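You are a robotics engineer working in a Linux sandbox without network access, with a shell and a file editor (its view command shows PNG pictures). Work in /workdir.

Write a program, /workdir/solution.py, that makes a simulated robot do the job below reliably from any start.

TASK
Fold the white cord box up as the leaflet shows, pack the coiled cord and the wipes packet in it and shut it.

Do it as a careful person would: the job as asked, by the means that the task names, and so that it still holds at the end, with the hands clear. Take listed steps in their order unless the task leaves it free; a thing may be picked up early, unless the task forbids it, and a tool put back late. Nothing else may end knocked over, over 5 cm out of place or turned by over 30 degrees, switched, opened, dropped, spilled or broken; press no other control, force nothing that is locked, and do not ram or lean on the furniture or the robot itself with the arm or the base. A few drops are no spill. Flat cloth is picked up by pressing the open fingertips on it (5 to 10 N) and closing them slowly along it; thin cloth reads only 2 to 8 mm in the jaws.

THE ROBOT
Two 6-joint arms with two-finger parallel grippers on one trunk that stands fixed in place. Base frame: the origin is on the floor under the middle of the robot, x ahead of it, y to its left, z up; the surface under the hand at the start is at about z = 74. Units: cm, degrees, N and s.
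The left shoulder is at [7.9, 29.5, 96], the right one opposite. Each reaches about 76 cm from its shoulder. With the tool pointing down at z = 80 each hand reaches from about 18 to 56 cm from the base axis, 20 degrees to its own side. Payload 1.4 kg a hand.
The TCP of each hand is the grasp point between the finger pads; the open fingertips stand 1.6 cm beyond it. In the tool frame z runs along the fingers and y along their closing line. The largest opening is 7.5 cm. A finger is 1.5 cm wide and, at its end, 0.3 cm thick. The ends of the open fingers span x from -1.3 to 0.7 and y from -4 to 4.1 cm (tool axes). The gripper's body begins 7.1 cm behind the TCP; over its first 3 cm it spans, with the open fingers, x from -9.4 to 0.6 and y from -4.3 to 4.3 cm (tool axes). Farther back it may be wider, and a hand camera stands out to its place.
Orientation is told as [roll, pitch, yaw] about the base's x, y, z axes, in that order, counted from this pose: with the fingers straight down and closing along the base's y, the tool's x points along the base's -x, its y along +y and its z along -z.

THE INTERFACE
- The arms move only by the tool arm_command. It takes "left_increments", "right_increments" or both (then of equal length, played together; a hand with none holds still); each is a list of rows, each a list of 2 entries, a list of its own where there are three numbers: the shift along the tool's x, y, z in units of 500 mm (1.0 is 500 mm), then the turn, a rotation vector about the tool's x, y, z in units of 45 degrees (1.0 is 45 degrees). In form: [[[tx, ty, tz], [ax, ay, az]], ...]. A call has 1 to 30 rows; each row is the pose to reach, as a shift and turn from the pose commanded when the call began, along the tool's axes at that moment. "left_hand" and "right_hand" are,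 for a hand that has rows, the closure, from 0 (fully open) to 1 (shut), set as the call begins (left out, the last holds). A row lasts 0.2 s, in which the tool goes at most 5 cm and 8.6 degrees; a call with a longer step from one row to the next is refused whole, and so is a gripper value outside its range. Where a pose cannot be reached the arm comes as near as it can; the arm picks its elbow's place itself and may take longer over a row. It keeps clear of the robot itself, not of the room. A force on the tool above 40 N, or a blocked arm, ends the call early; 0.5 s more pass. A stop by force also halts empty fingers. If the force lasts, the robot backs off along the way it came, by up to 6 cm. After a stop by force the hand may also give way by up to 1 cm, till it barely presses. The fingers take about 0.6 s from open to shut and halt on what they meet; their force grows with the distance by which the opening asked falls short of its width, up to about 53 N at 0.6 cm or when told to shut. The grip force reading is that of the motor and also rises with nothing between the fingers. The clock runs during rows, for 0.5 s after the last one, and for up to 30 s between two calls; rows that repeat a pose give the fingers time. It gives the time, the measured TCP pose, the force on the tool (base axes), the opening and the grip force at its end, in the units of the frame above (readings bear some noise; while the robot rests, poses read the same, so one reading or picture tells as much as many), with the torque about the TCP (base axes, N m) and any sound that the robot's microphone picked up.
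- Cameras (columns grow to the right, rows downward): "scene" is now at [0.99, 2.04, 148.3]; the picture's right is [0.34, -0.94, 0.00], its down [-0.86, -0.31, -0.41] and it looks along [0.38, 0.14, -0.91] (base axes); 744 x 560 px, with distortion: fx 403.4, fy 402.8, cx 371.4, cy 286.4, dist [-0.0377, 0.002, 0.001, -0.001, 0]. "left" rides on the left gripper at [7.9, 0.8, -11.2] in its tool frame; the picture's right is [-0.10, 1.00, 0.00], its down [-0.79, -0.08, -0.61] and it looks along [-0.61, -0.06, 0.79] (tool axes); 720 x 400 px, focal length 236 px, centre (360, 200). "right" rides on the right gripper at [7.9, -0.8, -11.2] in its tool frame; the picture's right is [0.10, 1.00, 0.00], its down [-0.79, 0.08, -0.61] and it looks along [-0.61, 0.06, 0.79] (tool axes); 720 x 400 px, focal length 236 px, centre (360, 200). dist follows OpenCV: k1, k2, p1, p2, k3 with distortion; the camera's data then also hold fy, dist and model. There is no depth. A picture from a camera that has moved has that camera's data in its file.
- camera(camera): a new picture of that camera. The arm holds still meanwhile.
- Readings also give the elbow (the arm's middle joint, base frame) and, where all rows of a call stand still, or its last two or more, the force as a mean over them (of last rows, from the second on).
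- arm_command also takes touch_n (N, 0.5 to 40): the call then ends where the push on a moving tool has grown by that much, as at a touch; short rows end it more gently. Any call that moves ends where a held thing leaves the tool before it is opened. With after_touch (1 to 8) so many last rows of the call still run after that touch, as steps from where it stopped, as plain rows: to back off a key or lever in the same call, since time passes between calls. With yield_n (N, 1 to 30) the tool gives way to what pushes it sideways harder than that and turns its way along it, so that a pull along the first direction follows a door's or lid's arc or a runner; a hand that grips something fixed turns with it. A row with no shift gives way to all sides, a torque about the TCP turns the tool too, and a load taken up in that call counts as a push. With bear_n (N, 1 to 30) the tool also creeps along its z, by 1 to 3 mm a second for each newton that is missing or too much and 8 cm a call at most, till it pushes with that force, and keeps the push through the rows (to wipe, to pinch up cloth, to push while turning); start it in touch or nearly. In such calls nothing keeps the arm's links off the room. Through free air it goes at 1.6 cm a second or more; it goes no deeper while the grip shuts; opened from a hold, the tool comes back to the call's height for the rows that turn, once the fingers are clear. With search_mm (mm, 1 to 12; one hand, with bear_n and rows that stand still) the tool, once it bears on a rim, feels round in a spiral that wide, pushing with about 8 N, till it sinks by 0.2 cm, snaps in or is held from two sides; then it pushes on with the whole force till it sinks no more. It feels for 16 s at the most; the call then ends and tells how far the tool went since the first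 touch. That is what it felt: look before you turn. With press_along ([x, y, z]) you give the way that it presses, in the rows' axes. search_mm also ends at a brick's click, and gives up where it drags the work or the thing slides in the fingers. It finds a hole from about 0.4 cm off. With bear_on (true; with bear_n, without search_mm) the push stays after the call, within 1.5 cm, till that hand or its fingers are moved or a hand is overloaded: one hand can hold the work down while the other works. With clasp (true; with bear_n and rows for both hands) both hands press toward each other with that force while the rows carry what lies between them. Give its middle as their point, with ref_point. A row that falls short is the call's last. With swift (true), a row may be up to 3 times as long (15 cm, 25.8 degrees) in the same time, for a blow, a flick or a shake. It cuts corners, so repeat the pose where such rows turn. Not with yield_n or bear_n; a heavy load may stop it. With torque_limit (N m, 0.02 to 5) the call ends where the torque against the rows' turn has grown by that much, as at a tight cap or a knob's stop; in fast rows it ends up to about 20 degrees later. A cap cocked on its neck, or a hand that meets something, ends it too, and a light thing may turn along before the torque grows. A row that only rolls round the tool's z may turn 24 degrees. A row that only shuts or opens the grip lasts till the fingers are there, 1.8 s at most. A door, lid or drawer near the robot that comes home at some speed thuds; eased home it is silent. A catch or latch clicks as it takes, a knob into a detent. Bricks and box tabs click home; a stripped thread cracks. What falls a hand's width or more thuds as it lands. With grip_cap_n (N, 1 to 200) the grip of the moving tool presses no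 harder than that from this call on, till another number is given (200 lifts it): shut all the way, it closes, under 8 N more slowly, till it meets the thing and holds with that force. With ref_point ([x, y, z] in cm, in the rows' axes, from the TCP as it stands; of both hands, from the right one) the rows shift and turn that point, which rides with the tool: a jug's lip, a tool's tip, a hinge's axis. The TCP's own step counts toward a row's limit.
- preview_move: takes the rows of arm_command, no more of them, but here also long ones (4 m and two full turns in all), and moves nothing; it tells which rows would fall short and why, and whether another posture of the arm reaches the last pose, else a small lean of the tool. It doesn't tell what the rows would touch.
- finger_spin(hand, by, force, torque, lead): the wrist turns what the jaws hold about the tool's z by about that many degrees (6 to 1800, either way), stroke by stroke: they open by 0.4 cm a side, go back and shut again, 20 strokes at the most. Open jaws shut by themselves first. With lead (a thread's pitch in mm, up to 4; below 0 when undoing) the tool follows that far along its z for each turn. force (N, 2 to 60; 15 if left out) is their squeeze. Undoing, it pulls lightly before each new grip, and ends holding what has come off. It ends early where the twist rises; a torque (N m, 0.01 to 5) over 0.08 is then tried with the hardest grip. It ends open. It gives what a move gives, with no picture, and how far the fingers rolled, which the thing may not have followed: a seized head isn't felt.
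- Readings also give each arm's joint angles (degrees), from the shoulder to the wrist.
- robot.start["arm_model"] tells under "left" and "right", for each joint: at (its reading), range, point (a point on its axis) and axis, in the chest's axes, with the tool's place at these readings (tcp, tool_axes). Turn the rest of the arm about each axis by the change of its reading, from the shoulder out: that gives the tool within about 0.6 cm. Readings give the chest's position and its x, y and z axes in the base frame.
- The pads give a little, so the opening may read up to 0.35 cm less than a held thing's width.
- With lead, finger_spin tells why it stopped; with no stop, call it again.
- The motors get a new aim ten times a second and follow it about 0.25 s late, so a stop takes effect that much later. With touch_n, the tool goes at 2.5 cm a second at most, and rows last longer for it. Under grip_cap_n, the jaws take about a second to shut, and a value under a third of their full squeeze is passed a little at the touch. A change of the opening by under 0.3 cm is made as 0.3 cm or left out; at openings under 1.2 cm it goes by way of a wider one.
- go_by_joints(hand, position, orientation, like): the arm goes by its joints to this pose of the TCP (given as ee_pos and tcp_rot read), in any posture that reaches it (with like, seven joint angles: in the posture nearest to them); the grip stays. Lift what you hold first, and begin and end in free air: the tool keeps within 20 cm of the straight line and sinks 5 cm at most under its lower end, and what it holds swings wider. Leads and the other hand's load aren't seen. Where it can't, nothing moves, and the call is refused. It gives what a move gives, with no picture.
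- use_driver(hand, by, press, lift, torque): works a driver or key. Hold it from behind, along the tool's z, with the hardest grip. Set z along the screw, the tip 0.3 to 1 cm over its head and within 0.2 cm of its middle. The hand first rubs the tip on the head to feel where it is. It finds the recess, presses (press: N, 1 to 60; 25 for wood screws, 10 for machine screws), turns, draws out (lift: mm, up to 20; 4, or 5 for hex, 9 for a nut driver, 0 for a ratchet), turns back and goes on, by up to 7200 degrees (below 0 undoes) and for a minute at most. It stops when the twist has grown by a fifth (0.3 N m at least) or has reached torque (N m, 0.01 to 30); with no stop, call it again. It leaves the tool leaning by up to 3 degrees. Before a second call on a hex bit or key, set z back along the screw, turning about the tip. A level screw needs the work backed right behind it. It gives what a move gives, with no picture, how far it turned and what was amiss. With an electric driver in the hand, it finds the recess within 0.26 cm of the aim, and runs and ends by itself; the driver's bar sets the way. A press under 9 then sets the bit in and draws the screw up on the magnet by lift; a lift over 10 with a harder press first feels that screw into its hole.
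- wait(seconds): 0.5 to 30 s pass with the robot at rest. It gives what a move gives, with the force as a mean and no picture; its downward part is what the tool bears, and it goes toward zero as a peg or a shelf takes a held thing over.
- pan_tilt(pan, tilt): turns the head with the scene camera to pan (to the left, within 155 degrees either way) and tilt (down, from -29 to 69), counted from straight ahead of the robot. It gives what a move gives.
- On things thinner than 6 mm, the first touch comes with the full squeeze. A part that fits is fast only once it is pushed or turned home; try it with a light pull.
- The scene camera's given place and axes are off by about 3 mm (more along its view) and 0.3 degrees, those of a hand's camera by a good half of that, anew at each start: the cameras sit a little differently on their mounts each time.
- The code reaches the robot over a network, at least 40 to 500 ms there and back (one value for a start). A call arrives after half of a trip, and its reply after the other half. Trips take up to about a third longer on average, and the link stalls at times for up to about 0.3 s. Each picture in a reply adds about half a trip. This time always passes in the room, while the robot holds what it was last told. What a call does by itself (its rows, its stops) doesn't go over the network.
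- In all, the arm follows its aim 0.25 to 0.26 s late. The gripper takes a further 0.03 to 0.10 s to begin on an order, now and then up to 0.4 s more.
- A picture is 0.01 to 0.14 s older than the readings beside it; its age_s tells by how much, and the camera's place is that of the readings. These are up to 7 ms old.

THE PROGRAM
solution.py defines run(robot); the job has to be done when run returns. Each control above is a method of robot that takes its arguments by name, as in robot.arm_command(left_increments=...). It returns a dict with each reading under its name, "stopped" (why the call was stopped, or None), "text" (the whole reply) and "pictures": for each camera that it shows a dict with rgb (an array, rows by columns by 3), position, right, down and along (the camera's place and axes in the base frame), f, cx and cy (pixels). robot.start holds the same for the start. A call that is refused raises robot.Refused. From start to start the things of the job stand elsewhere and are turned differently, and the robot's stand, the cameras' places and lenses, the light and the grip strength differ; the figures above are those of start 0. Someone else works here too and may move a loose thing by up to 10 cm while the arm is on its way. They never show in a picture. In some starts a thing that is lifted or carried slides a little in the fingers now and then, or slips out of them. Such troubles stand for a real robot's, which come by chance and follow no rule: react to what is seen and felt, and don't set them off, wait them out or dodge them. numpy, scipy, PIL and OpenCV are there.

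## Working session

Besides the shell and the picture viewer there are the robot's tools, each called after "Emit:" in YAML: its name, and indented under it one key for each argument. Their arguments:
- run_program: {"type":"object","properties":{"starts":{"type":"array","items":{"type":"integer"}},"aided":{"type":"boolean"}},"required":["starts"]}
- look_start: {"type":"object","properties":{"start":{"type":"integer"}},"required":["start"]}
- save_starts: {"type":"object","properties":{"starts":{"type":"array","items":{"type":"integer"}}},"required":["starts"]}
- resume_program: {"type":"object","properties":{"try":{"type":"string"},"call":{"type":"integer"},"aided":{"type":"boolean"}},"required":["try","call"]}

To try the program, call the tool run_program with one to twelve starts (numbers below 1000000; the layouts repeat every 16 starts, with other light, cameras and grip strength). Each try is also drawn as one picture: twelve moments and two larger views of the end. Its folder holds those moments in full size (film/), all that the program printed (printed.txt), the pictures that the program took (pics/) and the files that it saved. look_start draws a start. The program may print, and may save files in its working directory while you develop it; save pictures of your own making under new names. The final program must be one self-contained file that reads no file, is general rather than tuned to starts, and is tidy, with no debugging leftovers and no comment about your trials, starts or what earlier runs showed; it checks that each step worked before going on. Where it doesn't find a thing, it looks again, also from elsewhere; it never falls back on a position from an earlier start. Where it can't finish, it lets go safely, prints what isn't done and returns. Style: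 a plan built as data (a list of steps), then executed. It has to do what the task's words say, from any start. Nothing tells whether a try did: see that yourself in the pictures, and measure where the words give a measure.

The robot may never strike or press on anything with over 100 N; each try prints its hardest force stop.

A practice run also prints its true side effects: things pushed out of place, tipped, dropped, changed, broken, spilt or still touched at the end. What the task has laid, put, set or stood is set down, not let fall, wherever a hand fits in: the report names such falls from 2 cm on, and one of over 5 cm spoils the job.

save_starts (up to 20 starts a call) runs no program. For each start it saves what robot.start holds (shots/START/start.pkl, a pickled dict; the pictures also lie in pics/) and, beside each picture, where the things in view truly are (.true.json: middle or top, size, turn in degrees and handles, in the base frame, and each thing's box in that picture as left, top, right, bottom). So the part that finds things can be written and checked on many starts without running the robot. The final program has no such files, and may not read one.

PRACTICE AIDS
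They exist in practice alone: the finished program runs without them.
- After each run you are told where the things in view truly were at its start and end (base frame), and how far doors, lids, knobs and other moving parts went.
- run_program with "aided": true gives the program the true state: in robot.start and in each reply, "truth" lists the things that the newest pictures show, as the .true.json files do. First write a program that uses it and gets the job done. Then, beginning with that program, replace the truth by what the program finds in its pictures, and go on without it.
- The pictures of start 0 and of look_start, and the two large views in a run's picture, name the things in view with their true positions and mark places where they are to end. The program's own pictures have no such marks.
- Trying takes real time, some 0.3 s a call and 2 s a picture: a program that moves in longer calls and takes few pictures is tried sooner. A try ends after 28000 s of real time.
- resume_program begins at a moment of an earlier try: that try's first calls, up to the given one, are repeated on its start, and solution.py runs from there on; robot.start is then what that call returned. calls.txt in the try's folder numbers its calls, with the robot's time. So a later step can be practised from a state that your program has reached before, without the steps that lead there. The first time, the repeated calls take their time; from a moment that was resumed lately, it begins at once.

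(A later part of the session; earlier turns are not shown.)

```bash
cd /workdir; cat src/g_fold.py
```

```text
# ---------------------------------------------------------------- folding

SIDE_UPRIGHT = 86                           # degrees, of a side while it is pinched
CREASING = 12                               # seconds for which a fold is held, so that it takes a set
ROLLED = {"left side": 89, "right side": 89, "front wall": 89, "wall top": 82, "inner wall": 97}
ROLL = ("front wall", "wall top", "inner wall")
LID = ("back wall", "lid", "lid flap")


class Folder(Hands):
    """The leaflet's steps. Card springs back, so each fold is taken well past its final angle."""

    def fold_side(self, side):
        name, other = side + " side", OTHER[side]
        self.guesses = [{name: 0}, {name: 40}, {name: 80}]
        if self.angles.get(name, 0) < 25:
            self.hold(other, *((4.0, 7.9, lean(), 13, 3) if other + " side" in self.angles else (4.5, 12.8, lean(-10), 14)))
            self.pry_side(side)
            self.hold_at_once(other, 0, 2, lean(-20), 20)
        else:
            self.hold(other, 0, 2, lean(-20), 20)
            self.go(side, ((0, 16, 8), lean(-30)), ((0, 15, 1.2), lean(-55)), grips={side: 0})

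        def at(angle, force):
            v, w = polar(3.3, angle) + polar(0.45, angle - 90)
            return (0, 8.42 + v, max(0.15 + w, 0.3)), lean(-55 + angle / 15), (0, *polar(force, angle + 90))
        self.go(side, *[at(angle, 5) for angle in steps(15, 145, 10)], step=0.6)
        self.rig.wait(CREASING)
        self.go(side, *[at(angle, 0) for angle in steps(135, 55, 10)], step=0.8)
        self.confirm(name, 66, 96)

    def pry_side(self, side):
        """Lift the side's cut edge by friction, and turn a fingertip in under it."""
        u, v, push, slant = 4.0, 13.1, (0, -8, 0), turn((0, 0, 1), -20)

        def corner(tip, rotation, push=NO_PUSH):
            return tip, rotation, push, FAR_CORNER
        self.go(side, corner((u, v + 1.5, 7), slant @ DOWN), corner((u, v + 1, 2), slant @ DOWN), grips={side: 0})
        self.rig.settle(side)
        self.go(side, corner((u, v + 0.6, 0), slant @ DOWN, (0, 0, -2)), corner((u, v, 0), slant @ DOWN, (0, -8, -2)),
                corner((u, v, 2), slant @ DOWN, push), step=0.4)
        self.go(side, *[corner((u, v, 2), rotation, push) for rotation in (
            slant @ lean(0, -30), slant @ lean(-36, -30), lean(-36, -30), lean(-50, -30))], swing=3)
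        self.go(side, corner((u - 2, v - 0.5, 1.8), lean(-56, -25), (0, -6, 0)),
                corner((u - 5, v - 1.5, 1.3), lean(-60, -10), (0, -4, 0)),
                ((0, v - 2.3, 1.0), lean(-60), (0, -3, 0)), ((1, v - 2.3, 1.0), lean(-60)), step=0.4, swing=3)

    def fold_ear(self, wall, end):
        name, ahead, outward = "%s %s ear" % (wall, end), 1 if end == "back" else -1, SIGN[wall]
        side, flipped = wall if end == "back" else "right", name == "right front ear"

        def at(angle, hand_angle=0):
            """The tool pose that pinches the ear from above. Flipped, the fingers' sloping edges face its hinge."""
            hand_angle = max(angle, hand_angle)
            axes, panel = (self.box @ panel_poses({wall + " side": SIDE_UPRIGHT, name: a})[name] for a in (hand_angle, angle))
            radial, upward = ahead * axes[:3, 0], outward * axes[:3, 1]
            tilt = 5 if flipped else np.interp(hand_angle, (100, 160), (0, 15))
            rotation = np.c_[-radial, np.cross(upward, radial), -upward] @ turn((0, 1, 0), tilt) @ turn((0, 0, 1), 180 * flipped)
            return finger_pose(apply(panel, (ahead * 10.1, outward * (10.7 if flipped else 10.1), CARD / 2)), rotation)
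        now = self.measure(name) if name in self.angles else 0
        self.hold(OTHER[side], *((16, 6.5, lean(-25)) if end == "back" else (0, 15, lean(-20))), 16)
        first = self.first_reachable(side, now + np.arange(0, 60, 3), lambda a: (up(6) @ at(now, a), at(now, a), at(a)))
        self.follow(side, [self.within_reach(side, up(6) @ at(60)), up(6) @ at(now, first)], grips={side: 5}, step=4, swing=8)
        self.follow(side, [at(now, first)])
        self.rig.settle(side)
        self.follow(side, [at(first)], grips={side: 0}, step=0.4, rest=3, grip_cap_n=200)
        self.rig.grip(side, 0)
        self.angles[name] = now
        self.check_pinch(side, name)
        self.follow(side, [at(angle) for angle in steps(first, 120, 8)])
        last = self.first_reachable(side, range(165, 120, -3), lambda a: [at(a)])
        self.follow(side, [at(angle) for angle in steps(120, last, 8)], rest=10)
        self.check_pinch(side, name)
        self.follow(side, [at(angle) for angle in steps(last, 93 if end == "back" else 84, 8)])
        self.rig.grip(side, 2.5)
        self.angles[name] = 91
        self.confirm(name, 78, 102)

    def side_grip(self, u, flipped=False):
        """The tool's pose, in the box frame, that pinches the standing right side."""
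        panel = panel_poses({"right side": SIDE_UPRIGHT})["right side"]
        along, upward = panel[:3, 0], -panel[:3, 1]
        rotation = np.c_[-along, np.cross(upward, along), -upward] @ turn((0, 0, 1), 180 * flipped) @ turn((0, 1, 0), -15)
        return finger_pose(apply(panel, (u, -10.4, CARD / 2)), rotation)

    def front_grip(self, height=2.0):
        """The same for the rolled front wall."""
        return finger_pose((-5.95, 0, height), lean(0, 0, -90))

    def reach_under_front(self):
        """Tip the tray by its far side, so that a fingertip can slip under the flat front wall."""
        self.go("right", ((2, 19, 8), lean(-30)), ((2, 19, 2.5), lean(-52)), grips={"right": 0})
        grip = self.side_grip(2.0, flipped=True)
        self.take_wall("left", grip, 3.5, 200)
        tilts = [self.box @ hinge_pose(np.array([0, 8.42, 0]), (1, 0, 0), -angle) @ grip for angle in steps(0, 16, 4)]
        self.follow("left", [self.within_reach("left", tilt) for tilt in tilts])
        self.go("right", ((2, 17, 1.0), lean(-52)), ((2, 14, 1.0), lean(-52)), step=1.0)
        self.follow("left", [self.within_reach("left", tilt) for tilt in tilts[:0:-1]])
        self.rig.grip("left", 3)

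    def roll_front_wall(self):
        """Ends with the right hand's fingers astride the rolled wall."""
        side = "right"

        def rising(angle):
            y, w = polar(8.6, angle) + polar(0.4, angle - 90)
            return (0, 6.27 + y, 0.15 + w), lean(np.interp(angle, (15, 60, 85), (-50, -32, -5))), (0, *polar(2, angle + 90))

        def rolling(*angles):
            """The leading fingertip on the inner wall, and an opening at which the other one clears the front wall."""
            u, _, w = apply(panel_poses(dict(zip(ROLL, angles)))["inner wall"], (-15.1, 0, -0.1))
            opening = 6.75 + u if angles[2] > 20 else 5.8
            return self.spot(side, (0, -u, w - 0.3 * min(1, angles[2] / 12)), lean(-3), NO_PUSH, (0, -opening / 2 - 0.1, 0)).pose, opening

        def press(limit, *states):
            for state in states:
                self.rig.press_to(side, *rolling(*state), limit=limit, within=0.3)
        if self.angles.get("front wall", 0) < 25:
            self.reach_under_front()
            self.hold_at_once("left", -1.5, 1.5, lean(-30), 20)
            expect(self.measure("front wall") > 3, "the fingertip is not under the front wall")
            self.go(side, *[rising(angle) for angle in steps(15, 83, 8)], step=0.8)
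            self.rig.move({side: [Spot(rolling(82, 5, 5)[0], self.rig.arms[side].push)]}, {side: 5.8}, step=0.8)
            press(10, (92, 15, 10), (93, 30, 12))
        else:
            self.hold("left", -1.5, 1.5, lean(-30), 20)
            self.go(side, ((0, 17, 12), lean(-3)), ((0, 17, 7.3), lean(-3)), grips={side: 5.8})
        press(10, (94, 44, 12), (94, 58, 12))
        # The wall pushes the ears in and wedges between them. Drawing it out frees them, and creases its top.
        for _ in range(3):
            press(10, (86, 72, 12), (76, 84, 12), (66, 94, 12), (56, 104, 12))
            self.rig.wait(CREASING)
            self.follow(side, [rolling(*state)[0] for state in ((58, 85, 8), (62, 58, 3), (72, 56, 3), (80, 56, 3))], step=0.6)
            press(18, (83, 66, 8), (83, 80, 12), (84, 92, 14), (86, 92, 26), (87, 92, 40), (88, 92, 54), (88, 92, 66))
            self.rig.wait(2)
            if self.rig.tip_error(side)[2] < 0.8:
                break
        expect(self.rig.tip_error(side)[2] < 0.8, "the inner wall does not go down")
        self.ease(side)
        self.withdraw("left", 8)
        self.aside("left")
        for opening in (2.1, 1.4):
            self.rig.press_to(side, self.spot(side, (0, 6.45 - opening / 2, 1.7), lean()).pose, opening, limit=6, within=0.3)

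    def click_tabs(self):
        """Stroke down the rolled wall in a light pinch, which draws its tabs over their slots and into them."""
        side, high, low = "right", self.box @ self.front_grip(2.0), self.box @ self.front_grip(1.1)
        for _ in range(8):
            self.follow(side, [high])
            if self.rig.grip(side, 0, grip_cap_n=10) > 1:
                self.rig.grip(side, 0, grip_cap_n=200)
            self.rig.move({side: [Spot(high, (0, 0, -8)), Spot(low, (0, 0, -18))]}, {side: 0}, step=0.3, rest=2, grip_cap_n=10)
            self.ease(side)
            self.rig.grip(side, 2, grip_cap_n=200)
            if self.rig.clicks >= 2:
                break
        self.rig.grip(side, 4)
        expect(self.rig.clicks >= 2, "the tabs have not clicked")

    def close_front(self):
        self.guesses = [dict(zip(ROLL, angles)) for angles in ((0, 0, 0), (10, 5, 4), (50, 0, 0), (56, 30, 2), (56, 58, 2))] + [ROLLED]
        if self.rig.clicks < 2:
            if self.angles.get("front wall", 0) < 83:
                self.roll_front_wall()
            else:
                self.take_wall("right", self.front_grip(), 4, 10)
            self.click_tabs()
        self.angles.update(ROLLED)
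        self.aside()

    def raise_lid(self):
        side, grip = "left", self.front_grip()
        self.guesses = [{"back wall": angle, "lid": 0} for angle in (0, 20, 32, 44)] + [{"back wall": 5, "lid": 4}]
        self.go(side, ((0, 30, 8), lean(-30)), ((0, 29, 2.5), lean(-50)), grips={side: 0})
        if self.angles.get("back wall", 0) < 10:
            self.take_wall("right", grip, 4, 20)
            tilts = [self.box @ hinge_pose(np.array([-6.4, 0, 0]), (0, 1, 0), -angle) @ grip for angle in steps(0, 10, 3)]
            self.follow("right", tilts)
            self.go(side, ((0, 27, 1.0), lean(-50)), ((0, 24, 1.0), lean(-50)), step=1.0)
            self.follow("right", tilts[:0:-1])
            self.rig.grip("right", 3.5, grip_cap_n=200)
        self.hold_at_once("right", -1.5, -1, lean(-20), 20)

        def rising(angle, force):
            y, w = polar(17.6, angle) + polar(0.4, angle - 90)
            return (0, 6.23 + y, 0.15 + w), lean(np.interp(angle, (10, 60, 95), (-50, -45, -35))), (0, *polar(force, angle + 90))
        self.go(side, *[rising(angle, 1.5) for angle in steps(8, 97, 5)], step=1.2)
        self.rig.wait(CREASING)
        self.go(side, *[rising(angle, 0) for angle in steps(92, 38, 5)], step=1.2)
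        self.go(side, ((0, 26, 12), lean(-45)))
        self.confirm("back wall", 33, 60)

    def fold_wing(self, wall):
        side, name, outward = "left", wall + " lid wing", SIGN[wall]
        now = self.measure(name) if name in self.angles else 0
        self.hold("right", -1.5, -1, lean(-20), 20)
        rest, lid = self.angles["back wall"], self.angles.get("lid", 0)

        def at(angle, back_wall=65, hand_angle=0):
            """The tool pose that pinches the wing from the lid's free edge."""
            hand_angle = max(angle, hand_angle)
            axes, panel = (self.box @ panel_poses({"back wall": back_wall, "lid": lid, name: a})[name] for a in (hand_angle, angle))
            radial, upward = outward * axes[:3, 1], axes[:3, 0]
            rotation = np.c_[-radial, np.cross(upward, radial), -upward] @ turn((0, 1, 0), np.interp(hand_angle, (100, 160), (0, 12)))
            return finger_pose(apply(panel, (18.6, outward * 10.4, CARD / 2)), rotation)
        first = self.first_reachable(side, now + np.arange(0, 60, 3),
                                     lambda a: (at(now, rest, a) @ back(7), at(now, rest, a), at(a, rest)))
        self.follow(side, [at(now, rest, 70) @ back(9), at(now, rest, first) @ back(7)], grips={side: 6.5})
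        for distance in (4, 2, 0):
            self.follow(side, [at(now, rest, first) @ back(distance)], step=1)
            self.rig.settle(side, within=0.3)
        self.follow(side, [at(first, rest)], grips={side: 0}, step=0.4, rest=3, grip_cap_n=200)
        self.rig.grip(side, 0)
        self.angles[name] = now
        self.check_pinch(side, name)
        self.follow(side, [at(angle, np.interp(angle, (first, max(first, 90)), (rest, 65))) for angle in steps(first, 120, 8)])
        last = self.first_reachable(side, range(156, 120, -3), lambda a: [at(a)])
        self.follow(side, [at(angle) for angle in steps(120, last, 8)])
        self.rig.wait(CREASING)
        self.check_pinch(side, name)
        self.follow(side, [at(angle, np.interp(angle, (90, last), (rest, 65))) for angle in steps(last, 90, 8)])
        self.rig.grip(side, 3)
        self.withdraw(side, 8)
        self.angles[name] = 88
        self.confirm(name, 82, 104)

    def fold_flap(self):
        """The flap is creased only lightly: its spring against the front wall is what keeps the lid shut."""
        side, name = "left", "lid flap"
        self.hold("right", -1.5, -0.8, lean(-28), 20)
        rest, now = self.angles["back wall"], self.angles.get(name, 0)

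        def at(angle, back_wall):
            panel = self.box @ panel_poses({"back wall": back_wall, name: angle})[name]
            upward, across = panel[:3, 0], panel[:3, 1]
            return finger_pose(apply(panel, (23.9, 0, CARD / 2)), np.c_[across, np.cross(across, upward), -upward])
        self.follow(side, [self.within_reach(side, at(30, rest) @ back(8)), at(now, rest) @ back(5), at(now, rest)], grips={side: 5})
        self.rig.settle(side)
        self.rig.grip(side, 0, grip_cap_n=200)
        self.check_pinch(side, name)
        self.angles[name] = 30
        lowered = self.first_reachable(side, range(26, 8, -2), lambda back_wall: [at(102, back_wall + 2)])
        self.follow(side, [at(40, 40), at(80, 32), at(102, lowered)], step=1, swing=4, rest=5)
        self.check_pinch(side, name)
        self.follow(side, [at(80, 32), at(58, rest)], step=1, swing=4)
        self.rig.grip(side, 3)
        self.withdraw(side, 5)
        self.angles[name] = 55
        self.confirm("back wall", 30, 60)

    def tuck_flap(self):
        """Bring the lid down between the open fingers, which bend the flap in behind the front wall."""
        side = "left"
        self.approach({"right": [self.grip_at("right", (-3.5, 7, 9), lean(-58))]}, 0)
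        self.go("right", ((-3.5, 5.85, 6), lean(-58)))
        self.rig.settle("right", within=0.15)
        self.go("right", ((-3.5, 5.85, 5.1), lean(-58)), ((-3.5, 5.85, 5.1), lean(-58), (0, 0, -8)), step=0.4)
        rest = np.array([self.angles.get(name, 0) for name in LID])

        def at(angles, on_flap=3.1, on_lid=2.9, gap=-0.35):
            """The pose and the opening that put a fingertip this far from the flap's crease on either side of it."""
            poses = panel_poses(dict(zip(LID, np.maximum(angles, rest))))
            leading = apply(poses["lid flap"], (22.5 + on_flap, 0, -gap))
            across = apply(poses["lid"], (22.5 - on_lid, 0, 0)) - leading
            roll, opening = max(-50, np.degrees(np.arctan2(across[2], across[0]))), np.linalg.norm(across)
            return self.spot(side, (0, leading[0], leading[2]), lean(roll), NO_PUSH, (0, -opening / 2, 0)).pose, opening

        def lowering(angle, roll, opening):
            """The trailing fingertip on the lid, and the leading one over the front wall."""
            u, _, w = apply(panel_poses({"back wall": 87, "lid": angle})["lid"], (17.3, 0, 0))
            return self.spot(side, (0, u, w), lean(roll), NO_PUSH, (0, opening / 2, 0)).pose, opening
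        self.follow(side, [at(rest, 1.6, gap=gap)[0] for gap in (5, 1)], grips={side: 4.2})
        self.rig.settle(side, within=0.3)
        self.follow(side, [at((angle, 0, 0), 1.6)[0] for angle in steps(rest[0], 76, 8)], step=0.8)
        for state in (((88, 7, 58), 1.6), ((90, 16, 62), 1.7), ((90, 18, 70),), ((90, 20, 86),), ((90, 26, 100),), ((90, 36, 104),),
                      ((90, 48, 106), 3.1, 3.2), ((89, 56, 110), 3.1, 3.5), ((88, 64, 112), 3.1, 4.1),
                      ((87, 70, 112), 3.1, 4.7), ((87, 75, 108), 3.1, 5.4)):
            self.rig.press_to(side, *at(*state), limit=10, within=0.25)
        for state in ((79, 9, 5.8), (84, 2, 6.2), (89, -5, 6.6)):
            self.rig.press_to(side, *lowering(*state), limit=12, within=0.25)
        self.withdraw("right", 8)
        self.aside("right")
        self.aside()
        self.locate()
        expect(self.angles["back wall"] + self.angles["lid"] > 160, "the flap has not gone in")

    def shut_lid(self):
        side = "left"
        self.guesses = [dict(zip(LID, angles)) for angles in ((88, 93, 86), (87, 87, 90), (86, 81, 93), *product((45, 55), (0, 20, 45), (60,)))]
        if self.angles["back wall"] + self.angles.get("lid", 0) < 150:
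            self.tuck_flap()
        self.go(side, ((0, -2.5, 9), lean(-10)), grips={side: 0})
        self.rig.settle(side)
        for height in (6.5, 5.6, 4.8):
            self.rig.press_to(side, self.spot(side, (0, -2.8, height), lean(-10)).pose, 0, limit=12, within=0.15)
        self.rig.wait(CREASING)
        self.aside()
        self.rig.wait(3)
        self.locate()
        expect(self.angles["back wall"] + self.angles["lid"] > 174, "the lid stands open")
```

```bash
cd /workdir; cat src/h_pack.py; cat src/x_dev.py
```

```text
# ---------------------------------------------------------------- carrying and packing

SIGHTS = (((2, 6, 10), (0, 0, 0)), ((6, 10, 5), (-35, 0, 0)), ((-2, 9, 4.5), (-25, -10, -40)),
          ((2, 2, 4.5), (-20, 0, 30)), ((-2, 3, 4.5), (-10, -15, 0)), ((8, 6, 4.5), (-10, -20, -20)))
STEEP_SIGHTS = (((-1, 12, 6), (-55, 0, 0)), ((-3, 6, 4), (0, 0, 45)), ((1, 7, 4), (0, 0, -90)), ((1, 5, 4), (0, 0, -150)))
CLASPS = (4.0, -4.5)                        # where along its sides the flat blank may be clasped


class Thing:
    """What goes in the box: which hand takes it, where and how (in its own frame), and its place in the box."""

    def __init__(self, side, tip, pitch, opening, width, leeway, half_size, parking, packed):
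        self.side, self.tip, self.pitch = side, tip, pitch
        self.opening, self.width, self.leeway = opening, width, leeway      # to take it, holding it, and more to leave it
        self.footprint = np.array([(x, y, 0) for x in (-1, 0, 1) for y in (-1, 0, 1)]) * (*half_size, 0)
        self.parking, self.packed = parking, packed


THINGS = {
    "cord": Thing("left", (0, -CORD_RADIUS, 0.3), 0, 4.0, CORD_WALL, 1.0, (4.2, 4.2), (47, 42), flat_pose(0.6, -2.9, 180, CARD)),
    "wipes": Thing("right", (0, 0, 0.45), -10, 6.5, WIPES_SIZE[1], 0.5, (3.5, 3.3), (52, -22),
                   pose((-0.3, 5.0, 2 * CARD), turn((1, 0, 0), 9))),
}
CORD_LIMIT = -3.25                          # with its middle any nearer to the right side, the cord lies under the lid's wing


class Job(Folder):
    """Lays out the work, moves the box between its working places, and packs it."""

    def __init__(self, robot):
        super().__init__(robot)
        self.table = None
        self.places = {}
        self.loose = list(THINGS)
        self.taken_from = None              # (hand, tool pose) while the cord or the wipes are held

    def survey(self):
        self.rig.move({side: [Spot(ASIDE[side])] for side in HANDS}, step=4)
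        self.locate()
        self.rig.camera_lift += camera_lift(self.view, self.box)
        self.locate()
        self.table = table = Table(self.view, self.box)
        x = max(34, table.near + 7)
        self.places = {"flat": flat_pose(np.clip(33, table.near + 4, table.far - 28), max(0, table.right + 21), 0, TABLE_Z),
                       "sideways": flat_pose(x, -1, 90, TABLE_Z),
                       "farther out": flat_pose(max(x, 38), -7, 98, TABLE_Z),
                       "packing": flat_pose(x, 3 + 0.85 * (x - 33), 90, TABLE_Z)}
        for name in THINGS:
            self.find(name)

    def sight_hand(self, side, sights):
        """The arm's readings are some degrees off: learn by how much from the hand's pictures of the flat blank."""
        self.locate()
        before, arm = self.box, self.rig.arms[side]
        frame = flat_pose(*np.clip(self.box[:2, 3], (35, -3), (41, 6)), 0, TABLE_Z) @ mirror(side)
        known, served = len(arm.sightings), 0
        for tip, angles in sights:
            tool = self.leant(side, frame @ finger_pose(tip, rpy(*angles)) @ mirror(side), 20)
            if tool is not None:
                self.follow(side, [tool], grips={side: 7.5}, step=4, swing=8)
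                served += self.rig.sight(side, self.box, {})
        self.aside()
        self.locate()
        if not close_to(before, self.box, 0.2, 0.5):
            del arm.sightings[known:]
            raise Failure("the blank has been moved")
        expect(served >= len(sights) - 2, "the %s hand's camera does not make out the blank" % side)

    # ------------------------------------------------------------ the box

    def arrange(self, place):
        """See that the box stands at a working place, with nothing lying in the way of the work to come."""
        goal = self.places[place]
        for _ in range(7):
            self.locate()
            if any(self.clear_away(name, place) for name in self.loose):
                continue
            if close_to(self.box, goal, 2.0, 4.5):
                return
            if self.angles.get("right side", 0) < 45:
                self.carry_blank(goal)
            elif self.angles.get("inner wall", 0) < 70:
                self.slide_box(goal, self.side_grip(0), 3.5, 200)
            else:
                self.slide_box(goal, self.front_grip(), 4, 20)
            self.aside()
        raise Failure("the box does not come to its working place")

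    def way(self, start, goal):
        """The box's poses from one place to another, kept off the leaflet."""
        way = between(start, goal, 0.8, 2)
        ends = [max(corners[:, 0].max() for corners in panel_corners(box, self.angles)) for box in [start] + way]
        far = max(self.table.far - 1, ends[0], ends[-1])
        return [pose((min(0, far - end), 0, 0)) @ box for box, end in zip(way, ends[1:])]

    def carry_blank(self, goal):
        """Clasp the flat blank by two opposite edges and carry it as far toward the goal as the hands reach."""
        def grip(side, box, clasp, gap, height):
            twist = -0.4 * SIGN[side] * heading(box)
            return mirror(side) @ finger_pose((clasp, 13.27 + gap, height), lean(-5, 0, twist)) @ mirror(side)

        def fits(box, clasp):
            tools = {side: box @ grip(side, box, clasp, 0, 1.2) for side in HANDS}
            return all(self.leant(side, pose((-nearer, 0, -nearer)) @ tool, 20) is not None for side, tool in tools.items() for nearer in (0, 1.5))

        def go(spots, **options):
            """spots: (the blank's pose, gap, height, inward push, downward push)"""
            self.rig.move({side: [Spot(self.within_reach(side, box @ grip(side, box, clasp, gap, height)),
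                                       box[:3, :3] @ (0, -SIGN[side] * inward, -downward))
                                  for box, gap, height, inward, downward in spots] for side in HANDS}, **options)
        abreast = pose((0, goal[1, 3] - self.box[1, 3], 0)) @ self.box
        ways = self.way(self.box, goal), self.way(self.box, abreast) + self.way(abreast, goal)
        choices = [(clasp, list(takewhile(lambda box: fits(box, clasp), [self.box] + way))) for clasp in CLASPS for way in ways]
        choices = [(clasp, way) for clasp, way in choices if len(way) > 1]
        expect(choices, "the hands cannot clasp the blank where it lies")
        clasp, way = min(choices, key=lambda choice: len(between(choice[1][-1], goal, 0.8, 2)))
        self.approach({side: [grip(side, self.box, clasp, 1, 7)] for side in HANDS}, 0)
        start, end = self.box, way[-1]
        go([(start, 1, 1.5, 0, 0)])
        self.rig.settle(*HANDS)
        go([(start, 0.7, -0.1, 0, 3), (start, 0, -0.1, 8, 3), (start, 0, 1.2, 8, 0)], step=0.4)
        go([(box, 0, 1.2, 8, 0) for box in way[1:]])
        go([(end, 0, 0.3, 8, 0), (end, 0.3, 0.3, 0, 0), (end, 1, 0.6, 0, 0)], step=0.4)
        self.box = end

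    def slide_box(self, goal, grip, opening, force):
        self.take_wall("right", grip, opening, force)
        self.follow("right", [self.within_reach("right", up(0.35) @ box @ grip) for box in [self.box] + self.way(self.box, goal)])
        self.follow("right", [self.within_reach("right", goal @ grip)])
        self.rig.grip("right", opening - 0.5, grip_cap_n=200)
        self.box = goal

    # ------------------------------------------------------------ the cord and the wipes

    def spot_thing(self, name, view, lift=0.0):
        """The thing's pose in a view, turned to suit the hand that takes it; or None."""
        found = find_cord(view, lift) if name == "cord" else find_wipes(view, self.table.cells, lift)
        return found if found is None or -85 < heading(found) < 95 else found @ flat_pose(0, 0, 180)

    def find(self, name):
        """Look in the last picture, then through the hands, then with the head turned."""
        views = chain([self.view], map(self.rig.hand_view, HANDS), map(self.rig.scene_view, HEAD_TURNS[::-1]))
        found = next((found for found in (self.spot_thing(name, view) for view in views) if found is not None), None)
        expect(found is not None, "the %s cannot be seen" % name)
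        return found

    def clear_away(self, name, place):
        """Move a thing out of the space that the card and the hands will sweep. Tells if it had to be moved."""
        thing, lying, boxes = THINGS[name], self.find(name), [self.box]
        for goal in [place] + ["sideways"] * (place == "flat"):
            boxes += self.way(boxes[-1], self.places[goal])
        hands = apply(self.places["flat"], [(-20, 29, 0), (13, 29, 0), (13, -29, 0), (-20, -29, 0)])
        swept = on_map([hands] + [corners for box in boxes[::2] for corners in panel_corners(box, self.angles)])
        bare = find_mat(self.view) | (np.linalg.norm(MAP - lying[:3, 3], axis=2) < 6.5)
        room = np.minimum(distance_to(swept | (MAP[..., 0] < 29)), distance_to(~bare) + 1)
        sites = MAP[np.linalg.norm(MAP[..., :2] - thing.parking, axis=2) < 22]
        sites = sites[np.linalg.norm(sites[:, :2] - self.rig.arms[thing.side].points[0, :2], axis=1) < 49.5]
        clearances = np.minimum(look_up(room, sites[:, None] + thing.footprint).min(axis=1), 3.5)
        best = np.argmax(clearances - 0.03 * np.linalg.norm(sites[:, :2] - thing.parking, axis=1))
        if look_up(room, apply(lying, thing.footprint)).min() > min(1.5, clearances[best] - 1):
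            return False
        grip = self.pick_up(name, lying, 0)
        self.put_down(name, pose(sites[best]) @ grip, thing.opening)
        return True

    def pick_up(self, name, lying, pitch):
        """Gives the tool's pose in the thing's frame."""
        thing = THINGS[name]
        side, grip = thing.side, finger_pose(thing.tip, lean(0, pitch))
        self.come_over(side, lying @ grip, grips={side: thing.opening})
        for _ in range(4):
            self.follow(side, [self.within_reach(side, up(7) @ lying @ grip)], step=3, swing=8)
            before, lying = lying, self.spot_thing(name, self.rig.hand_view(side))
            expect(lying is not None, "the %s no longer lie there" % name)
            if close_to(before, lying @ flat_pose(0, 0, 180), 2, 30):
                lying = lying @ flat_pose(0, 0, 180)
            if close_to(before, lying, 2, 30):
                break
        tool = self.within_reach(side, lying @ grip)
        self.follow(side, [self.within_reach(side, up(3) @ tool)])
        self.rig.settle(side)
        self.follow(side, [tool], step=1.0)
        self.rig.grip(side, 0, grip_cap_n=12)
        self.check_held(name)
        self.taken_from, self.rig.carrying = (side, tool), True
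        self.rise(side, 8)
        return inverse(lying) @ tool

    def check_held(self, name):
        thing = THINGS[name]
        expect(-0.6 < self.rig.arms[thing.side].width - thing.width < 0.6, "the hand does not hold the " + name)

    def put_down(self, name, tool, opening):
        side = THINGS[name].side
        self.come_over(side, tool)
        self.check_held(name)
        self.rig.settle(side)
        self.follow(side, [self.within_reach(side, tool)], step=1.0)
        self.release(side, opening)
        self.aside()

    def release(self, side, opening):
        self.taken_from, self.rig.carrying = None, False
        self.rig.grip(side, opening, grip_cap_n=200)
        self.rise(side)

    def is_packed(self, name):
        """Whether enough of the thing's colour shows over the box's floor."""
        colour, area = (self.view.teal, 15) if name == "cord" else (self.view.bluish, 2)
        return self.view.from_above(colour, 1.8)[on_map(panel_corners(self.box, {})[:1])].sum() * CELL ** 2 > area

    def pack(self, name):
        thing = THINGS[name]
        if name in self.loose:
            self.loose.remove(name)
        elif self.is_packed(name):
            return
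        grip = self.pick_up(name, self.find(name), thing.pitch)
        self.aside()
        self.check_held(name)
        self.locate()
        self.put_down(name, self.box @ thing.packed @ grip, thing.width + thing.leeway)
        self.locate()
        expect(self.is_packed(name), "the %s did not end in the box" % name)

    def cord_in_box(self):
        """Where the coil's middle lies in the box frame."""
        found = find_cord(self.view, CARD)
        expect(found is not None, "the cord cannot be seen")
        return (inverse(self.box) @ found)[:2, 3]

    def tidy_cord(self):
        """Leave room for the lid's wing: push the coil off the side wall with the shut fingers, from within."""
        u, v = self.cord_in_box()
        if v > CORD_LIMIT:
            return
        side, inner = "left", CORD_RADIUS - CORD_WALL / 2 - 0.6
        first, last = (self.box @ finger_pose((u, at, 0.8), lean(0, 0, 180)) for at in (v + 1, THINGS["cord"].packed[1, 3] + inner + 0.3))
        self.come_over(side, first, grips={side: 0})
        self.rig.settle(side)
        self.follow(side, [self.within_reach(side, tool) for tool in (first, last)], step=0.6)
        self.rig.settle(side)
        self.aside()
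        self.locate()
        expect(self.cord_in_box()[1] > CORD_LIMIT, "the cord lies against the side")

    def let_go(self):
        """After a failed step: put back what is carried, free the fingers, and take the hands aside."""
        self.rig.start_over()
        if self.taken_from:
            side, tool = self.taken_from
            self.rig.carrying = False
            if self.rig.grip(side, 0) > 0.5:
                self.aside(side)
                self.come_over(side, tool)
                self.follow(side, [tool], step=1.0)
            self.release(side, min(7.5, self.rig.arms[side].width + 2))
        for side, arm in self.rig.arms.items():
            if tip_height(self.rig.target[side]) < 21:
                if arm.width > 0.08:
                    self.rig.grip(side, min(7.5, arm.width + 3.5), grip_cap_n=200)
                self.withdraw(side, 7)
        self.aside()


# ======== DEV
import pickle, time, sys, traceback
np.set_printoptions(precision=2, suppress=True, linewidth=200)
SHORT={'left side':'Ls','right side':'Rs','left front ear':'Lf','right front ear':'Rf','left back ear':'Lb','right back ear':'Rb','front wall':'F','wall top':'T','inner wall':'I','back wall':'B','lid':'D','left lid wing':'Lw','right lid wing':'Rw','lid flap':'P'}
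DEV={'job':None,'truth':None,'step':-1,'t0':time.time()}
LOG=open('log.txt','w',buffering=1)
def log(*a): print(*a,file=LOG)
_print=print
def print(*a,**k):
    _print(*a,**k)
    if 'file' not in k: _print('##',*a,file=LOG)
def truth_box(truth):
    T={t['name'][15:]:t for t in truth if t['name'].startswith('white cord box')}
    a=[];b=[]
    for n,p in (('left side',(0,8.42)),('right side',(0,-8.42)),('front wall',(-6.27,0)),('back wall',(6.23,0))):
        if n in T: a.append(p);b.append(T[n]['pivot'][:2])
    a.append((0,0));b.append(T['']['centre'][:2])
    a=np.array(a);b=np.array(b);A=a-a.mean(0);B=b-b.mean(0)
    yaw=np.degrees(np.arctan2((A[:,0]*B[:,1]-A[:,1]*B[:,0]).sum(),(A*B).sum()))
    c=b.mean(0)-turn((0,0,1),yaw)[:2,:2]@a.mean(0)
    return c[0],c[1],yaw
def told(things=False):
    tr=DEV['truth'];s=''
    if tr:
        T={t['name'][15:]:t for t in tr if t['name'].startswith('white cord box')}
        s+=' '.join('%s%.0f'%(SHORT[n],T[n]['now']) for n in SHORT if n in T and abs(T[n]['now'])>1.5)
        if '' in T: s+=' | %.1f %.1f %.1f y%.1f t%s'%(*T['']['centre'],truth_box(tr)[2],T['']['tilt'])
        if things:
            for t in tr:
                if t['name'] in('coiled cord','wipes packet'): s+=' %s(%.1f %.1f %.1f y%.0f t%s)'%(t['name'][0].upper(),*t['centre'],t['yaw'],t['tilt'])
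    return s
def where():
    f=sys._getframe(2);out=[]
    while f:
        if isinstance(f.f_locals.get('self'),Hands) and f.f_code.co_name[0]!='<' and f.f_code.co_name not in('go','follow'): out.append('%s:%d'%(f.f_code.co_name,f.f_lineno))
        f=f.f_back
    return '>'.join(x if i==len(out[:3])-1 or i==0 else x.split(':')[0] for i,x in enumerate(out[:3][::-1]))
class Counted:
    def __init__(s,robot,n=0): s.r=robot;s.n=n;s.start=robot.start;s.Refused=robot.Refused
    def __getattr__(s,k):
        f=getattr(s.r,k)
        def g(**kw):
            r=f(**kw);s.n+=1
            if r.get('truth'): DEV['truth']=r['truth']
            DEV['sides']=[h for h in HANDS if h+'_increments' in kw];DEV['kind']=k
            for l in re.findall('heard.*',r['text']): log('   SOUND',s.n,l[:100]);DEV.setdefault('sounds',[]).append((s.n,l[7:40]))
            if r.get('stopped'): log('   STOP',s.n,r['stopped'][:150])
            return r
        return g
_take=Rig.take
def take(self,reply):
    r=_take(self,reply);job=DEV['job']
    if job is not None and job.box is not None and DEV['kind']=='arm_command':
        s='';w=where()
        for h in DEV['sides']:
            a=self.arms[h];F=job.frame@mirror(h);t=np.linalg.inv(F)@a.true_pose()@[0,0,TIP,1];e=F[:3,:3].T@self.tip_error(h);p=F[:3,:3].T@a.push
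            s+=' %s(%.1f %.1f %.1f) e(%.1f %.1f %.1f) p(%.0f %.0f %.0f) w%.2f'%(h[0],*t[:3],*e,*p,a.width)
        log(self.robot.n,w,s,'|',told('pack' in w or 'pick' in w or 'put_down' in w))
    return r
Rig.take=take
_locate=Hands.locate
def locate(self):
    _locate(self)
    log(self.rig.robot.n,'LOC %.1f %.1f y%.1f'%(*self.box[:2,3],heading(self.box)),' '.join('%s%.0f'%(SHORT[n],self.angles[n]) for n in SHORT if n in self.angles),'||',told(True))
Hands.locate=locate
_sight=Rig.sight
def sight(self,side,box,angles):
    a=self.arms[side];g=a.seen_pose(a.q,a.play,a.error);ok=_sight(self,side,box,angles)
    if ok:
        d=inverse(g)@a.sightings[-1][2];e=inverse(a.seen_pose(a.q,a.play,a.error))@a.sightings[-1][2]
        log(self.robot.n,'SIGHT',side,to_rotvec(d[:3,:3]).round(1),d[:3,3].round(2),'after',to_rotvec(e[:3,:3]).round(1),e[:3,3].round(2))
    else: log(self.robot.n,'SIGHT',side,'failed')
    return ok
Rig.sight=sight
_spot=Job.spot_thing
def spot_thing(self,name,view,lift=0.0):
    f=_spot(self,name,view,lift)
    if view is not self.view or f is None or lift: log(self.rig.robot.n,'THING',name,None if f is None else '%.1f %.1f y%.0f'%(*f[:2,3],heading(f)),'||',told(True).split('|')[-1])
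    return f
Job.spot_thing=spot_thing
def save(job,index):
    r=job.rig
    st=dict(n=r.robot.n,index=index,arms={s:a.__dict__ for s,a in r.arms.items()},rig={k:v for k,v in r.__dict__.items() if k not in('arms','robot')},
            job={k:v for k,v in job.__dict__.items() if k not in('rig','view','table')},table=job.table and job.table.__dict__)
    pickle.dump(st,open('ck_%02d.pkl'%index,'wb'))
_attempt=attempt
def attempt(job,*step):
    i=[p[0] for p in PLAN].index(step[0]) if step[0] in [p[0] for p in PLAN] else 99
    log('==== step',i,step[0],'call',job.rig.robot.n,'t %.0f'%(time.time()-DEV['t0']))
    if i>=STOP: raise SystemExit
    ok=_attempt(job,*step)
    log('==== end',i,ok,told(True))
    if ok: save(job,i+1)
    else:
        DEV['fails']=DEV.get('fails',0)+1;print('  at call',job.rig.robot.n,told());save(job,100+i)
        if DEV['fails']>=MAXFAIL: raise SystemExit
    return ok
def run(robot):
    if STATE:
        import base64,zlib
        st=pickle.loads(zlib.decompress(base64.b64decode(STATE)))
        job=Job.__new__(Job);job.__dict__.update(st['job']);job.view=None
        job.table=Table.__new__(Table);job.table.__dict__.update(st['table'])
        rig=job.rig=Rig.__new__(Rig);rig.__dict__.update(st['rig']);rig.robot=Counted(robot,st['n']);rig.arms={}
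        for s,d in st['arms'].items():
            rig.arms[s]=Arm.__new__(Arm);rig.arms[s].__dict__.update(d)
        first=st['index']%100
    else: job=Job(Counted(robot));first=0
    DEV['job']=job
    try:
        if 'exp' in globals(): exp(job,first)
        else: execute(job,PLAN[first:])
    except SystemExit: pass
    except Exception: print(traceback.format_exc()[-900:])
    print('calls',job.rig.robot.n,told(True),DEV.get('sounds'))
```

```bash
cd /workdir; cat src/c_card.py; cat /tmp/pv.py; cat /tmp/wing.py; cat mockall.sh; cat mock.py
```

```text
# ---------------------------------------------------------------- the card
# Box frame: origin on the table under the middle of the floor panel; u toward the lid, v to the left, w up.

CARD = 0.3


def mirrored(half):
    return half + [(u, -v) for u, v in reversed(half)]


def make_panels():
    """name: (parent, hinge point, hinge axis, outline while flat)"""
    panels = {
        "floor": (None, (0, 0), (1, 0), mirrored([(6.23, 8.42), (-6.27, 8.42)])),
        "front wall": ("floor", (-6.27, 0), (0, 1), mirrored([(-6.27, 8.55), (-11.0, 8.55)])),
        "wall top": ("front wall", (-11.0, 0), (0, 1), mirrored([(-11.0, 8.15), (-11.68, 8.15)])),
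        "inner wall": ("wall top", (-11.68, 0), (0, 1), mirrored(
            [(-11.68, 8.15), (-16.13, 7.9), (-16.13, 6.25), (-16.43, 6.1), (-16.43, 3.1), (-16.13, 2.95)])),
        "back wall": ("floor", (6.23, 0), (0, -1), mirrored([(10.92, 8.42), (6.23, 8.42)])),
        "lid": ("back wall", (10.92, 0), (0, -1), mirrored([(22.5, 7.95), (10.92, 7.95)])),
        "lid flap": ("lid", (22.5, 0), (0, -1), mirrored([(26.55, 6.33), (22.5, 7.53)])),
    }
    for side, s in SIGN.items():
        def outline(points):
            return [(u, s * v) for u, v in points][::s]
        panels[side + " side"] = ("floor", (0, s * 8.42), (s, 0), outline(
            [(5.9, 8.42), (5.9, 13.12), (-5.92, 13.12), (-5.92, 8.42)]))
        panels[side + " front ear"] = (side + " side", (-5.92, 0), (0, 1), outline(
            [(-5.92, 8.7), (-5.92, 12.96), (-9.75, 12.96), (-11.85, 11.92), (-11.85, 8.7)]))
        panels[side + " back ear"] = (side + " side", (5.9, 0), (0, -1), outline(
            [(11.54, 8.7), (11.54, 11.93), (9.45, 12.96), (5.9, 12.96), (5.9, 8.7)]))
        panels[side + " lid wing"] = ("lid", (0, s * 7.95), (s, 0), outline(
            [(22.0, 7.95), (20.52, 11.9), (16.15, 11.9), (14.3, 11.05), (12.55, 9.75), (11.85, 8.7), (11.65, 7.95)]))
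    return panels


PANELS = make_panels()


def panel_poses(angles):
    """Where each panel is in the box frame at these fold angles (degrees; left out: flat)."""
    poses = {}
    for name, (parent, point, axis, _) in PANELS.items():
        poses[name] = np.eye(4) if parent is None else \
            poses[parent] @ hinge_pose(np.array([*point, CARD / 2]), (*axis, 0), angles.get(name, 0.0))
    return poses


def panel_rims(spacing=0.45):
    """For each panel, points along its outline, their outward normals, and which of them lie on a cut edge."""
    outlines = {name: np.array(panel[3], np.float32) for name, panel in PANELS.items()}
    rims = {}
    for name, outline in outlines.items():
        rows = []
        for a, b in zip(outline, np.roll(outline, -1, axis=0)):
            length = float(np.linalg.norm(b - a))
            along = (b - a) / length
            normal = np.array([along[1], -along[0]])
            for s in np.arange(0.3, length - 0.25, spacing):
                beyond = tuple(float(x) for x in a + along * s + 0.1 * normal)
                cut = all(cv2.pointPolygonTest(other, beyond, False) < 0 for other in outlines.values())
                rows.append([*(a + along * s), 0, *normal, 0, cut])
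        rows = np.array(rows, float)
        rims[name] = rows[:, :3], rows[:, 3:6], rows[:, 6] > 0
    return rims


RIMS = panel_rims()
HULLS = {name: ConvexHull(panel[3]).equations for name, panel in PANELS.items()}


def panel_corners(box, angles):
    """Each panel's corners in the room."""
    return [apply(box @ place, [(u, v, CARD / 2) for u, v in PANELS[name][3]]) for name, place in panel_poses(angles).items()]


def crossings(poses, eye, points):
    """For each panel, where the rays from the eye through the points meet it (1: at the point; inf: nowhere)."""
    out = {}
    for name, place in poses.items():
        start, ends = apply(inverse(place), eye), apply(inverse(place), points)
        share = (CARD / 2 - start[2]) / (ends[:, 2] - start[2] + 1e-9)
        hits = start[:2] + (ends[:, :2] - start[:2]) * share[:, None]
        inside = (hits @ HULLS[name][:, :2].T + HULLS[name][:, 2] < 0.05).all(axis=1)
        out[name] = np.where(inside & (share > 0), share, np.inf)
    return out


class Outline:
    """The edges that an eye sees from white card to the mat, or to the dark cut edge of a panel that stands before it."""

    def __init__(self, box, angles, eye, names=PANELS):
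        poses, eye = panel_poses(angles), apply(inverse(box), eye)
        self.parts, ridges = {}, []
        for name in names:
            (points, normals, cut), local_eye = RIMS[name], apply(inverse(poses[name]), eye)
            face = CARD * (local_eye[2] > CARD / 2)
            sight = local_eye - points
            sight /= np.linalg.norm(sight, axis=1)[:, None]
            within = apply(poses[name], points - 0.2 * normals + (0, 0, face))
            hidden = np.min([share for other, share in crossings(poses, eye, within).items() if other != name], axis=0) < 1
            beside = points + (0, 0, face) + normals * (0.35 / np.maximum(np.abs(sight[:, 2]), 0.04))[:, None]
            behind = np.min(list(crossings(poses, eye, apply(poses[name], beside)).values()), axis=0)
            ridge = np.isfinite(behind) & (behind > 1.02) & cut & ((sight * normals).sum(axis=1) > 0.6)
            keep = ~hidden & (ridge | np.isinf(behind) & (np.abs(sight[:, 2]) > 0.2))
            points = points + np.outer(np.where(ridge, CARD - face, face), (0, 0, 1))
            dark = np.where(ridge[:, None], (0, 0, 2 * face / CARD - 1), normals)
            self.parts[name] = np.array([(points + 0.05 * shift)[keep] for shift in (0, np.cross(normals, (0, 0, 1)), dark)])
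            ridges.append(ridge[keep])
        self.ridge = np.concatenate(ridges)

    def points(self, box, angles):
        """In the room: the edge points, a second point along the edge for each, and a third on its dark side."""
        poses = panel_poses(angles)
        return np.concatenate([apply(box @ poses[name], part) for name, part in self.parts.items()], axis=1)
import json,glob,pickle,sys
from PIL import Image
exec(open('/workdir/final.py').read())
np.set_printoptions(precision=2,suppress=True)
def load(f,lift=0):
    d=json.load(open(f[:-4]+'.json'));d['rgb']=np.array(Image.open(f).convert('RGB'));v=View(d);v.pose=up(lift)@v.pose;return v
def state(run,i): return pickle.load(open('/workdir/runs/%s/ck_%02d.pkl'%(run,i),'rb'))
def pic_at(run,n):
    cams=[int(l.split()[0]) for l in open('/workdir/runs/%s/calls.txt'%run) if l.split()[-1].startswith('camera') or ' camera' in l]
    fs=[f for f in sorted(glob.glob('/workdir/runs/%s/pics/*.png'%run),key=lambda f:int(f.split('/')[-1].split('_')[0])) if not f.split('/')[-1].startswith('000')]
    assert len(cams)==len(fs),(len(cams),len(fs))
    return [f for c,f in zip(cams,fs) if c<=n][-1]
def mkjob(st):
    job=Job.__new__(Job);job.__dict__.update(st['job']);job.view=None
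    job.table=Table.__new__(Table);job.table.__dict__.update(st['table'])
    rig=job.rig=Rig.__new__(Rig);rig.__dict__.update(st['rig']);rig.arms={}
    for s,d in st['arms'].items():
        rig.arms[s]=Arm.__new__(Arm);rig.arms[s].__dict__.update(d)
    return job
exec(open('/tmp/pv.py').read())
jobs=[mkjob(state('066_start%d'%s,14)) for s in (1,10,15)]
def ev(self,box,name,outward,rest=43,B=65):
    side='left';self.rig.berth=1;now=0
    def at(angle, back_wall=B, hand_angle=0):
        hand_angle = max(angle, hand_angle)
        axes, panel = (box @ panel_poses({"back wall": back_wall, name: a})[name] for a in (hand_angle, angle))
        radial, upward = outward * axes[:3, 1], axes[:3, 0]
        rotation = np.c_[-radial, np.cross(upward, radial), -upward] @ turn((0, 1, 0), np.interp(hand_angle, (100, 160), (0, 12)))
        return finger_pose(apply(panel, (18.6, outward * 10.4, CARD / 2)), rotation)
    a=self.rig.arms[side];a.aim=a.joints_for(ASIDE['left'],a.q)[0]
    try:
        first = self.first_reachable(side, now + np.arange(0, 70, 3), lambda a: (at(now, rest, a) @ back(7), at(now, rest, a), at(a, rest)))
        a.aim=a.joints_for(at(120),a.joints_for(at(60),a.aim)[0])[0]
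        last = self.first_reachable(side, range(168, 120, -3), lambda a: [at(a)])
    except Failure: return '-'
    return '%d/%d'%(first,last)
for x,y,h in ((38,-6,90),(38,-6,82),(38,-6,98),(38,-6,105),(40,-6,90),(40,-6,98),(38,-9,90),(38,-9,98),(38,-3,90),(38,-3,98),(41,-8,98)):
    box=flat_pose(x,y,h,TABLE_Z)
    print(x,y,h,'right',[ev(j,box,'right lid wing',-1) for j in jobs],'left',[ev(j,box,'left lid wing',1) for j in jobs])
python3 mock.py 0 1 2 3 4 5 6 7 > /tmp/m1.txt 2>&1 & python3 mock.py 8 9 10 11 12 13 14 15 > /tmp/m2.txt 2>&1; wait; cat /tmp/m1.txt /tmp/m2.txt | cut -c1-${W:-300}
import pickle,json,sys,time,traceback
src=open('final.py').read()
exec(src)
NEAR={1:26,6:30}
FAR=[61,74,63,67,69,67,78,69,62,63,69,64,69,64,63,69]
class Mock:
    class Refused(Exception): pass
    def __init__(s,st):
        s.start=st;s.arms={h:Arm(h,st) for h in HANDS};s.w={h:7.5 for h in HANDS};s.n=0;s.rows=0
    def reply(s):
        r={'stopped':None,'text':''};s.n+=1
        for h,a in s.arms.items():
            r[h+'_ee_pos']=a.command[:3,3];r[h+'_tcp_rot']=Rotation.from_matrix(a.command[:3,:3]@DOWN).as_euler('xyz',degrees=True)
            q=np.zeros(7);q[JOINTS]=a.q;r[h+'_joint angles']=q;r[h+'_gripper_width']=s.w[h];r[h+'_ft_force']=[0,0,0]
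        return r
    def arm_command(s,**k):
        for h,a in s.arms.items():
            if h+'_increments' in k:
                c=a.command;s.rows+=len(k[h+'_increments'])
                for t,r in k[h+'_increments']:
                    a.command=c@pose(np.array(t)*50,from_rotvec(np.array(r)*45));a.q,_=a.solve(a.command,a.q,margin=0);c0=a.clearance(a.q);CL[STEP]=min(CL.get(STEP,9),c0)
            if h+'_hand' in k: s.w[h]=7.5*(1-k[h+'_hand'])
        return s.reply()
    def wait(s,**k): return s.reply()
_expect=expect
def expect(c,m):
    if 'reach' in m or 'follow' in m or 'clasp' in m: _expect(c,m)
def settle(self,*a,**k): pass
Rig.settle=settle;Rig.sight=lambda *a:True;Rig.hand_view=lambda *a:None
Rig.press_to=lambda self,side,tool,opening,limit,within=0:self.move({side:[Spot(tool)]},{side:opening})
RES={'side':80,'ear':91,'wing':88,'back wall':43}
def confirm(self,name,lo,hi):
    self.aside()
    if name=='front wall': self.angles.update(ROLLED)
    else: self.angles[name]=RES.get(name,RES.get(name.split()[-1]))
    self.angles.setdefault('lid',0)
Job.is_packed=lambda *a:True;Hands.confirm=confirm;Hands.locate=lambda s:None;Hands.measure=lambda s,n:10
Job.spot_thing=lambda s,n,v,l=0:(lambda f:f if -85<heading(f)<95 else f@flat_pose(0,0,180))(s.lying[n])
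_pd=Job.put_down
def put_down(s,name,tool,o):
    _pd(s,name,tool,o);tools=[tool];s.lying[name]=flat_pose(*(tools[-1]@inverse(s.g))[:2,3],heading(tools[-1]@inverse(s.g)),TABLE_Z);OUT.append('%s->%s'%(name[0],s.lying[name][:2,3].round().astype(int)))
Job.put_down=put_down
_pu=Job.pick_up
def pick_up(s,*a): s.g=_pu(s,*a);return s.g
Job.pick_up=pick_up
_cb=Job.carry_blank
def cb(s,g): _cb(s,g);OUT.append('carry->%s %.0f'%(s.box[:2,3].round().astype(int),heading(s.box)))
Job.carry_blank=cb
Job.cord_in_box=lambda s:(0.5,-3.8)
RIGHT={8:-20,9:-20}
for s in map(int,sys.argv[1:]) if sys.argv[1:] else range(16):
    st=pickle.load(open(f'shots/{s}/start.pkl','rb'));tr={t['name']:t for t in json.load(open(f'shots/{s}/pics/000_scene.true.json'))['things']}
    for c in HANDS: tr={**{t['name']:t for t in json.load(open(f'shots/{s}/pics/000_{c}.true.json'))['things']},**tr}
    STEP=0;CL={};job=Job(Mock(st));OUT=[];t0=time.time()
    job.rig.move({side: [Spot(ASIDE[side])] for side in HANDS}, step=4)
    b=tr['white cord box'];job.box=flat_pose(*b['centre'][:2],(b['yaw']+90+180)%360-180,TABLE_Z)
    job.lying={n:flat_pose(*tr[k]['centre'][:2],tr[k]['yaw'],TABLE_Z) for n,k in(('cord','coiled cord'),('wipes','wipes packet'))}
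    table=job.table=Table.__new__(Table);table.near=NEAR.get(s,20);table.far=FAR[s];table.right=RIGHT.get(s,min(-24,job.lying['wipes'][1,3]-5))
    def find_mat(v): return (MAP[...,0]>table.near)&(MAP[...,0]<table.far)&(MAP[...,1]>table.right)&(MAP[...,1]<48)
    import inspect,textwrap
    a=src.index('        x = max(34, table.near + 7)');exec(textwrap.dedent(src[a:src.index('        for name in THINGS',a)]).replace('self','job'))
    CL={}
    for STEP,st in enumerate(PLAN[1:],1):
        try:
            if st[1]: job.arrange(st[1])
            st[2](job,*st[3:])
        except Failure as e:
            OUT.append('FAIL[%s: %s @%s]'%(st[0],e,[f.lineno for f in traceback.extract_tb(e.__traceback__)][1:3]));job.let_go()
            job.angles.update(ROLLED if 'roll the' in st[0] else {'back wall':43,'lid':0} if 'raise' in st[0] else {})
    print(s,job.rig.robot.n,job.rig.robot.rows,'%.0fs'%(time.time()-t0),' '.join(OUT),{k:round(float(v),1) for k,v in CL.items() if v<1},flush=True)
```

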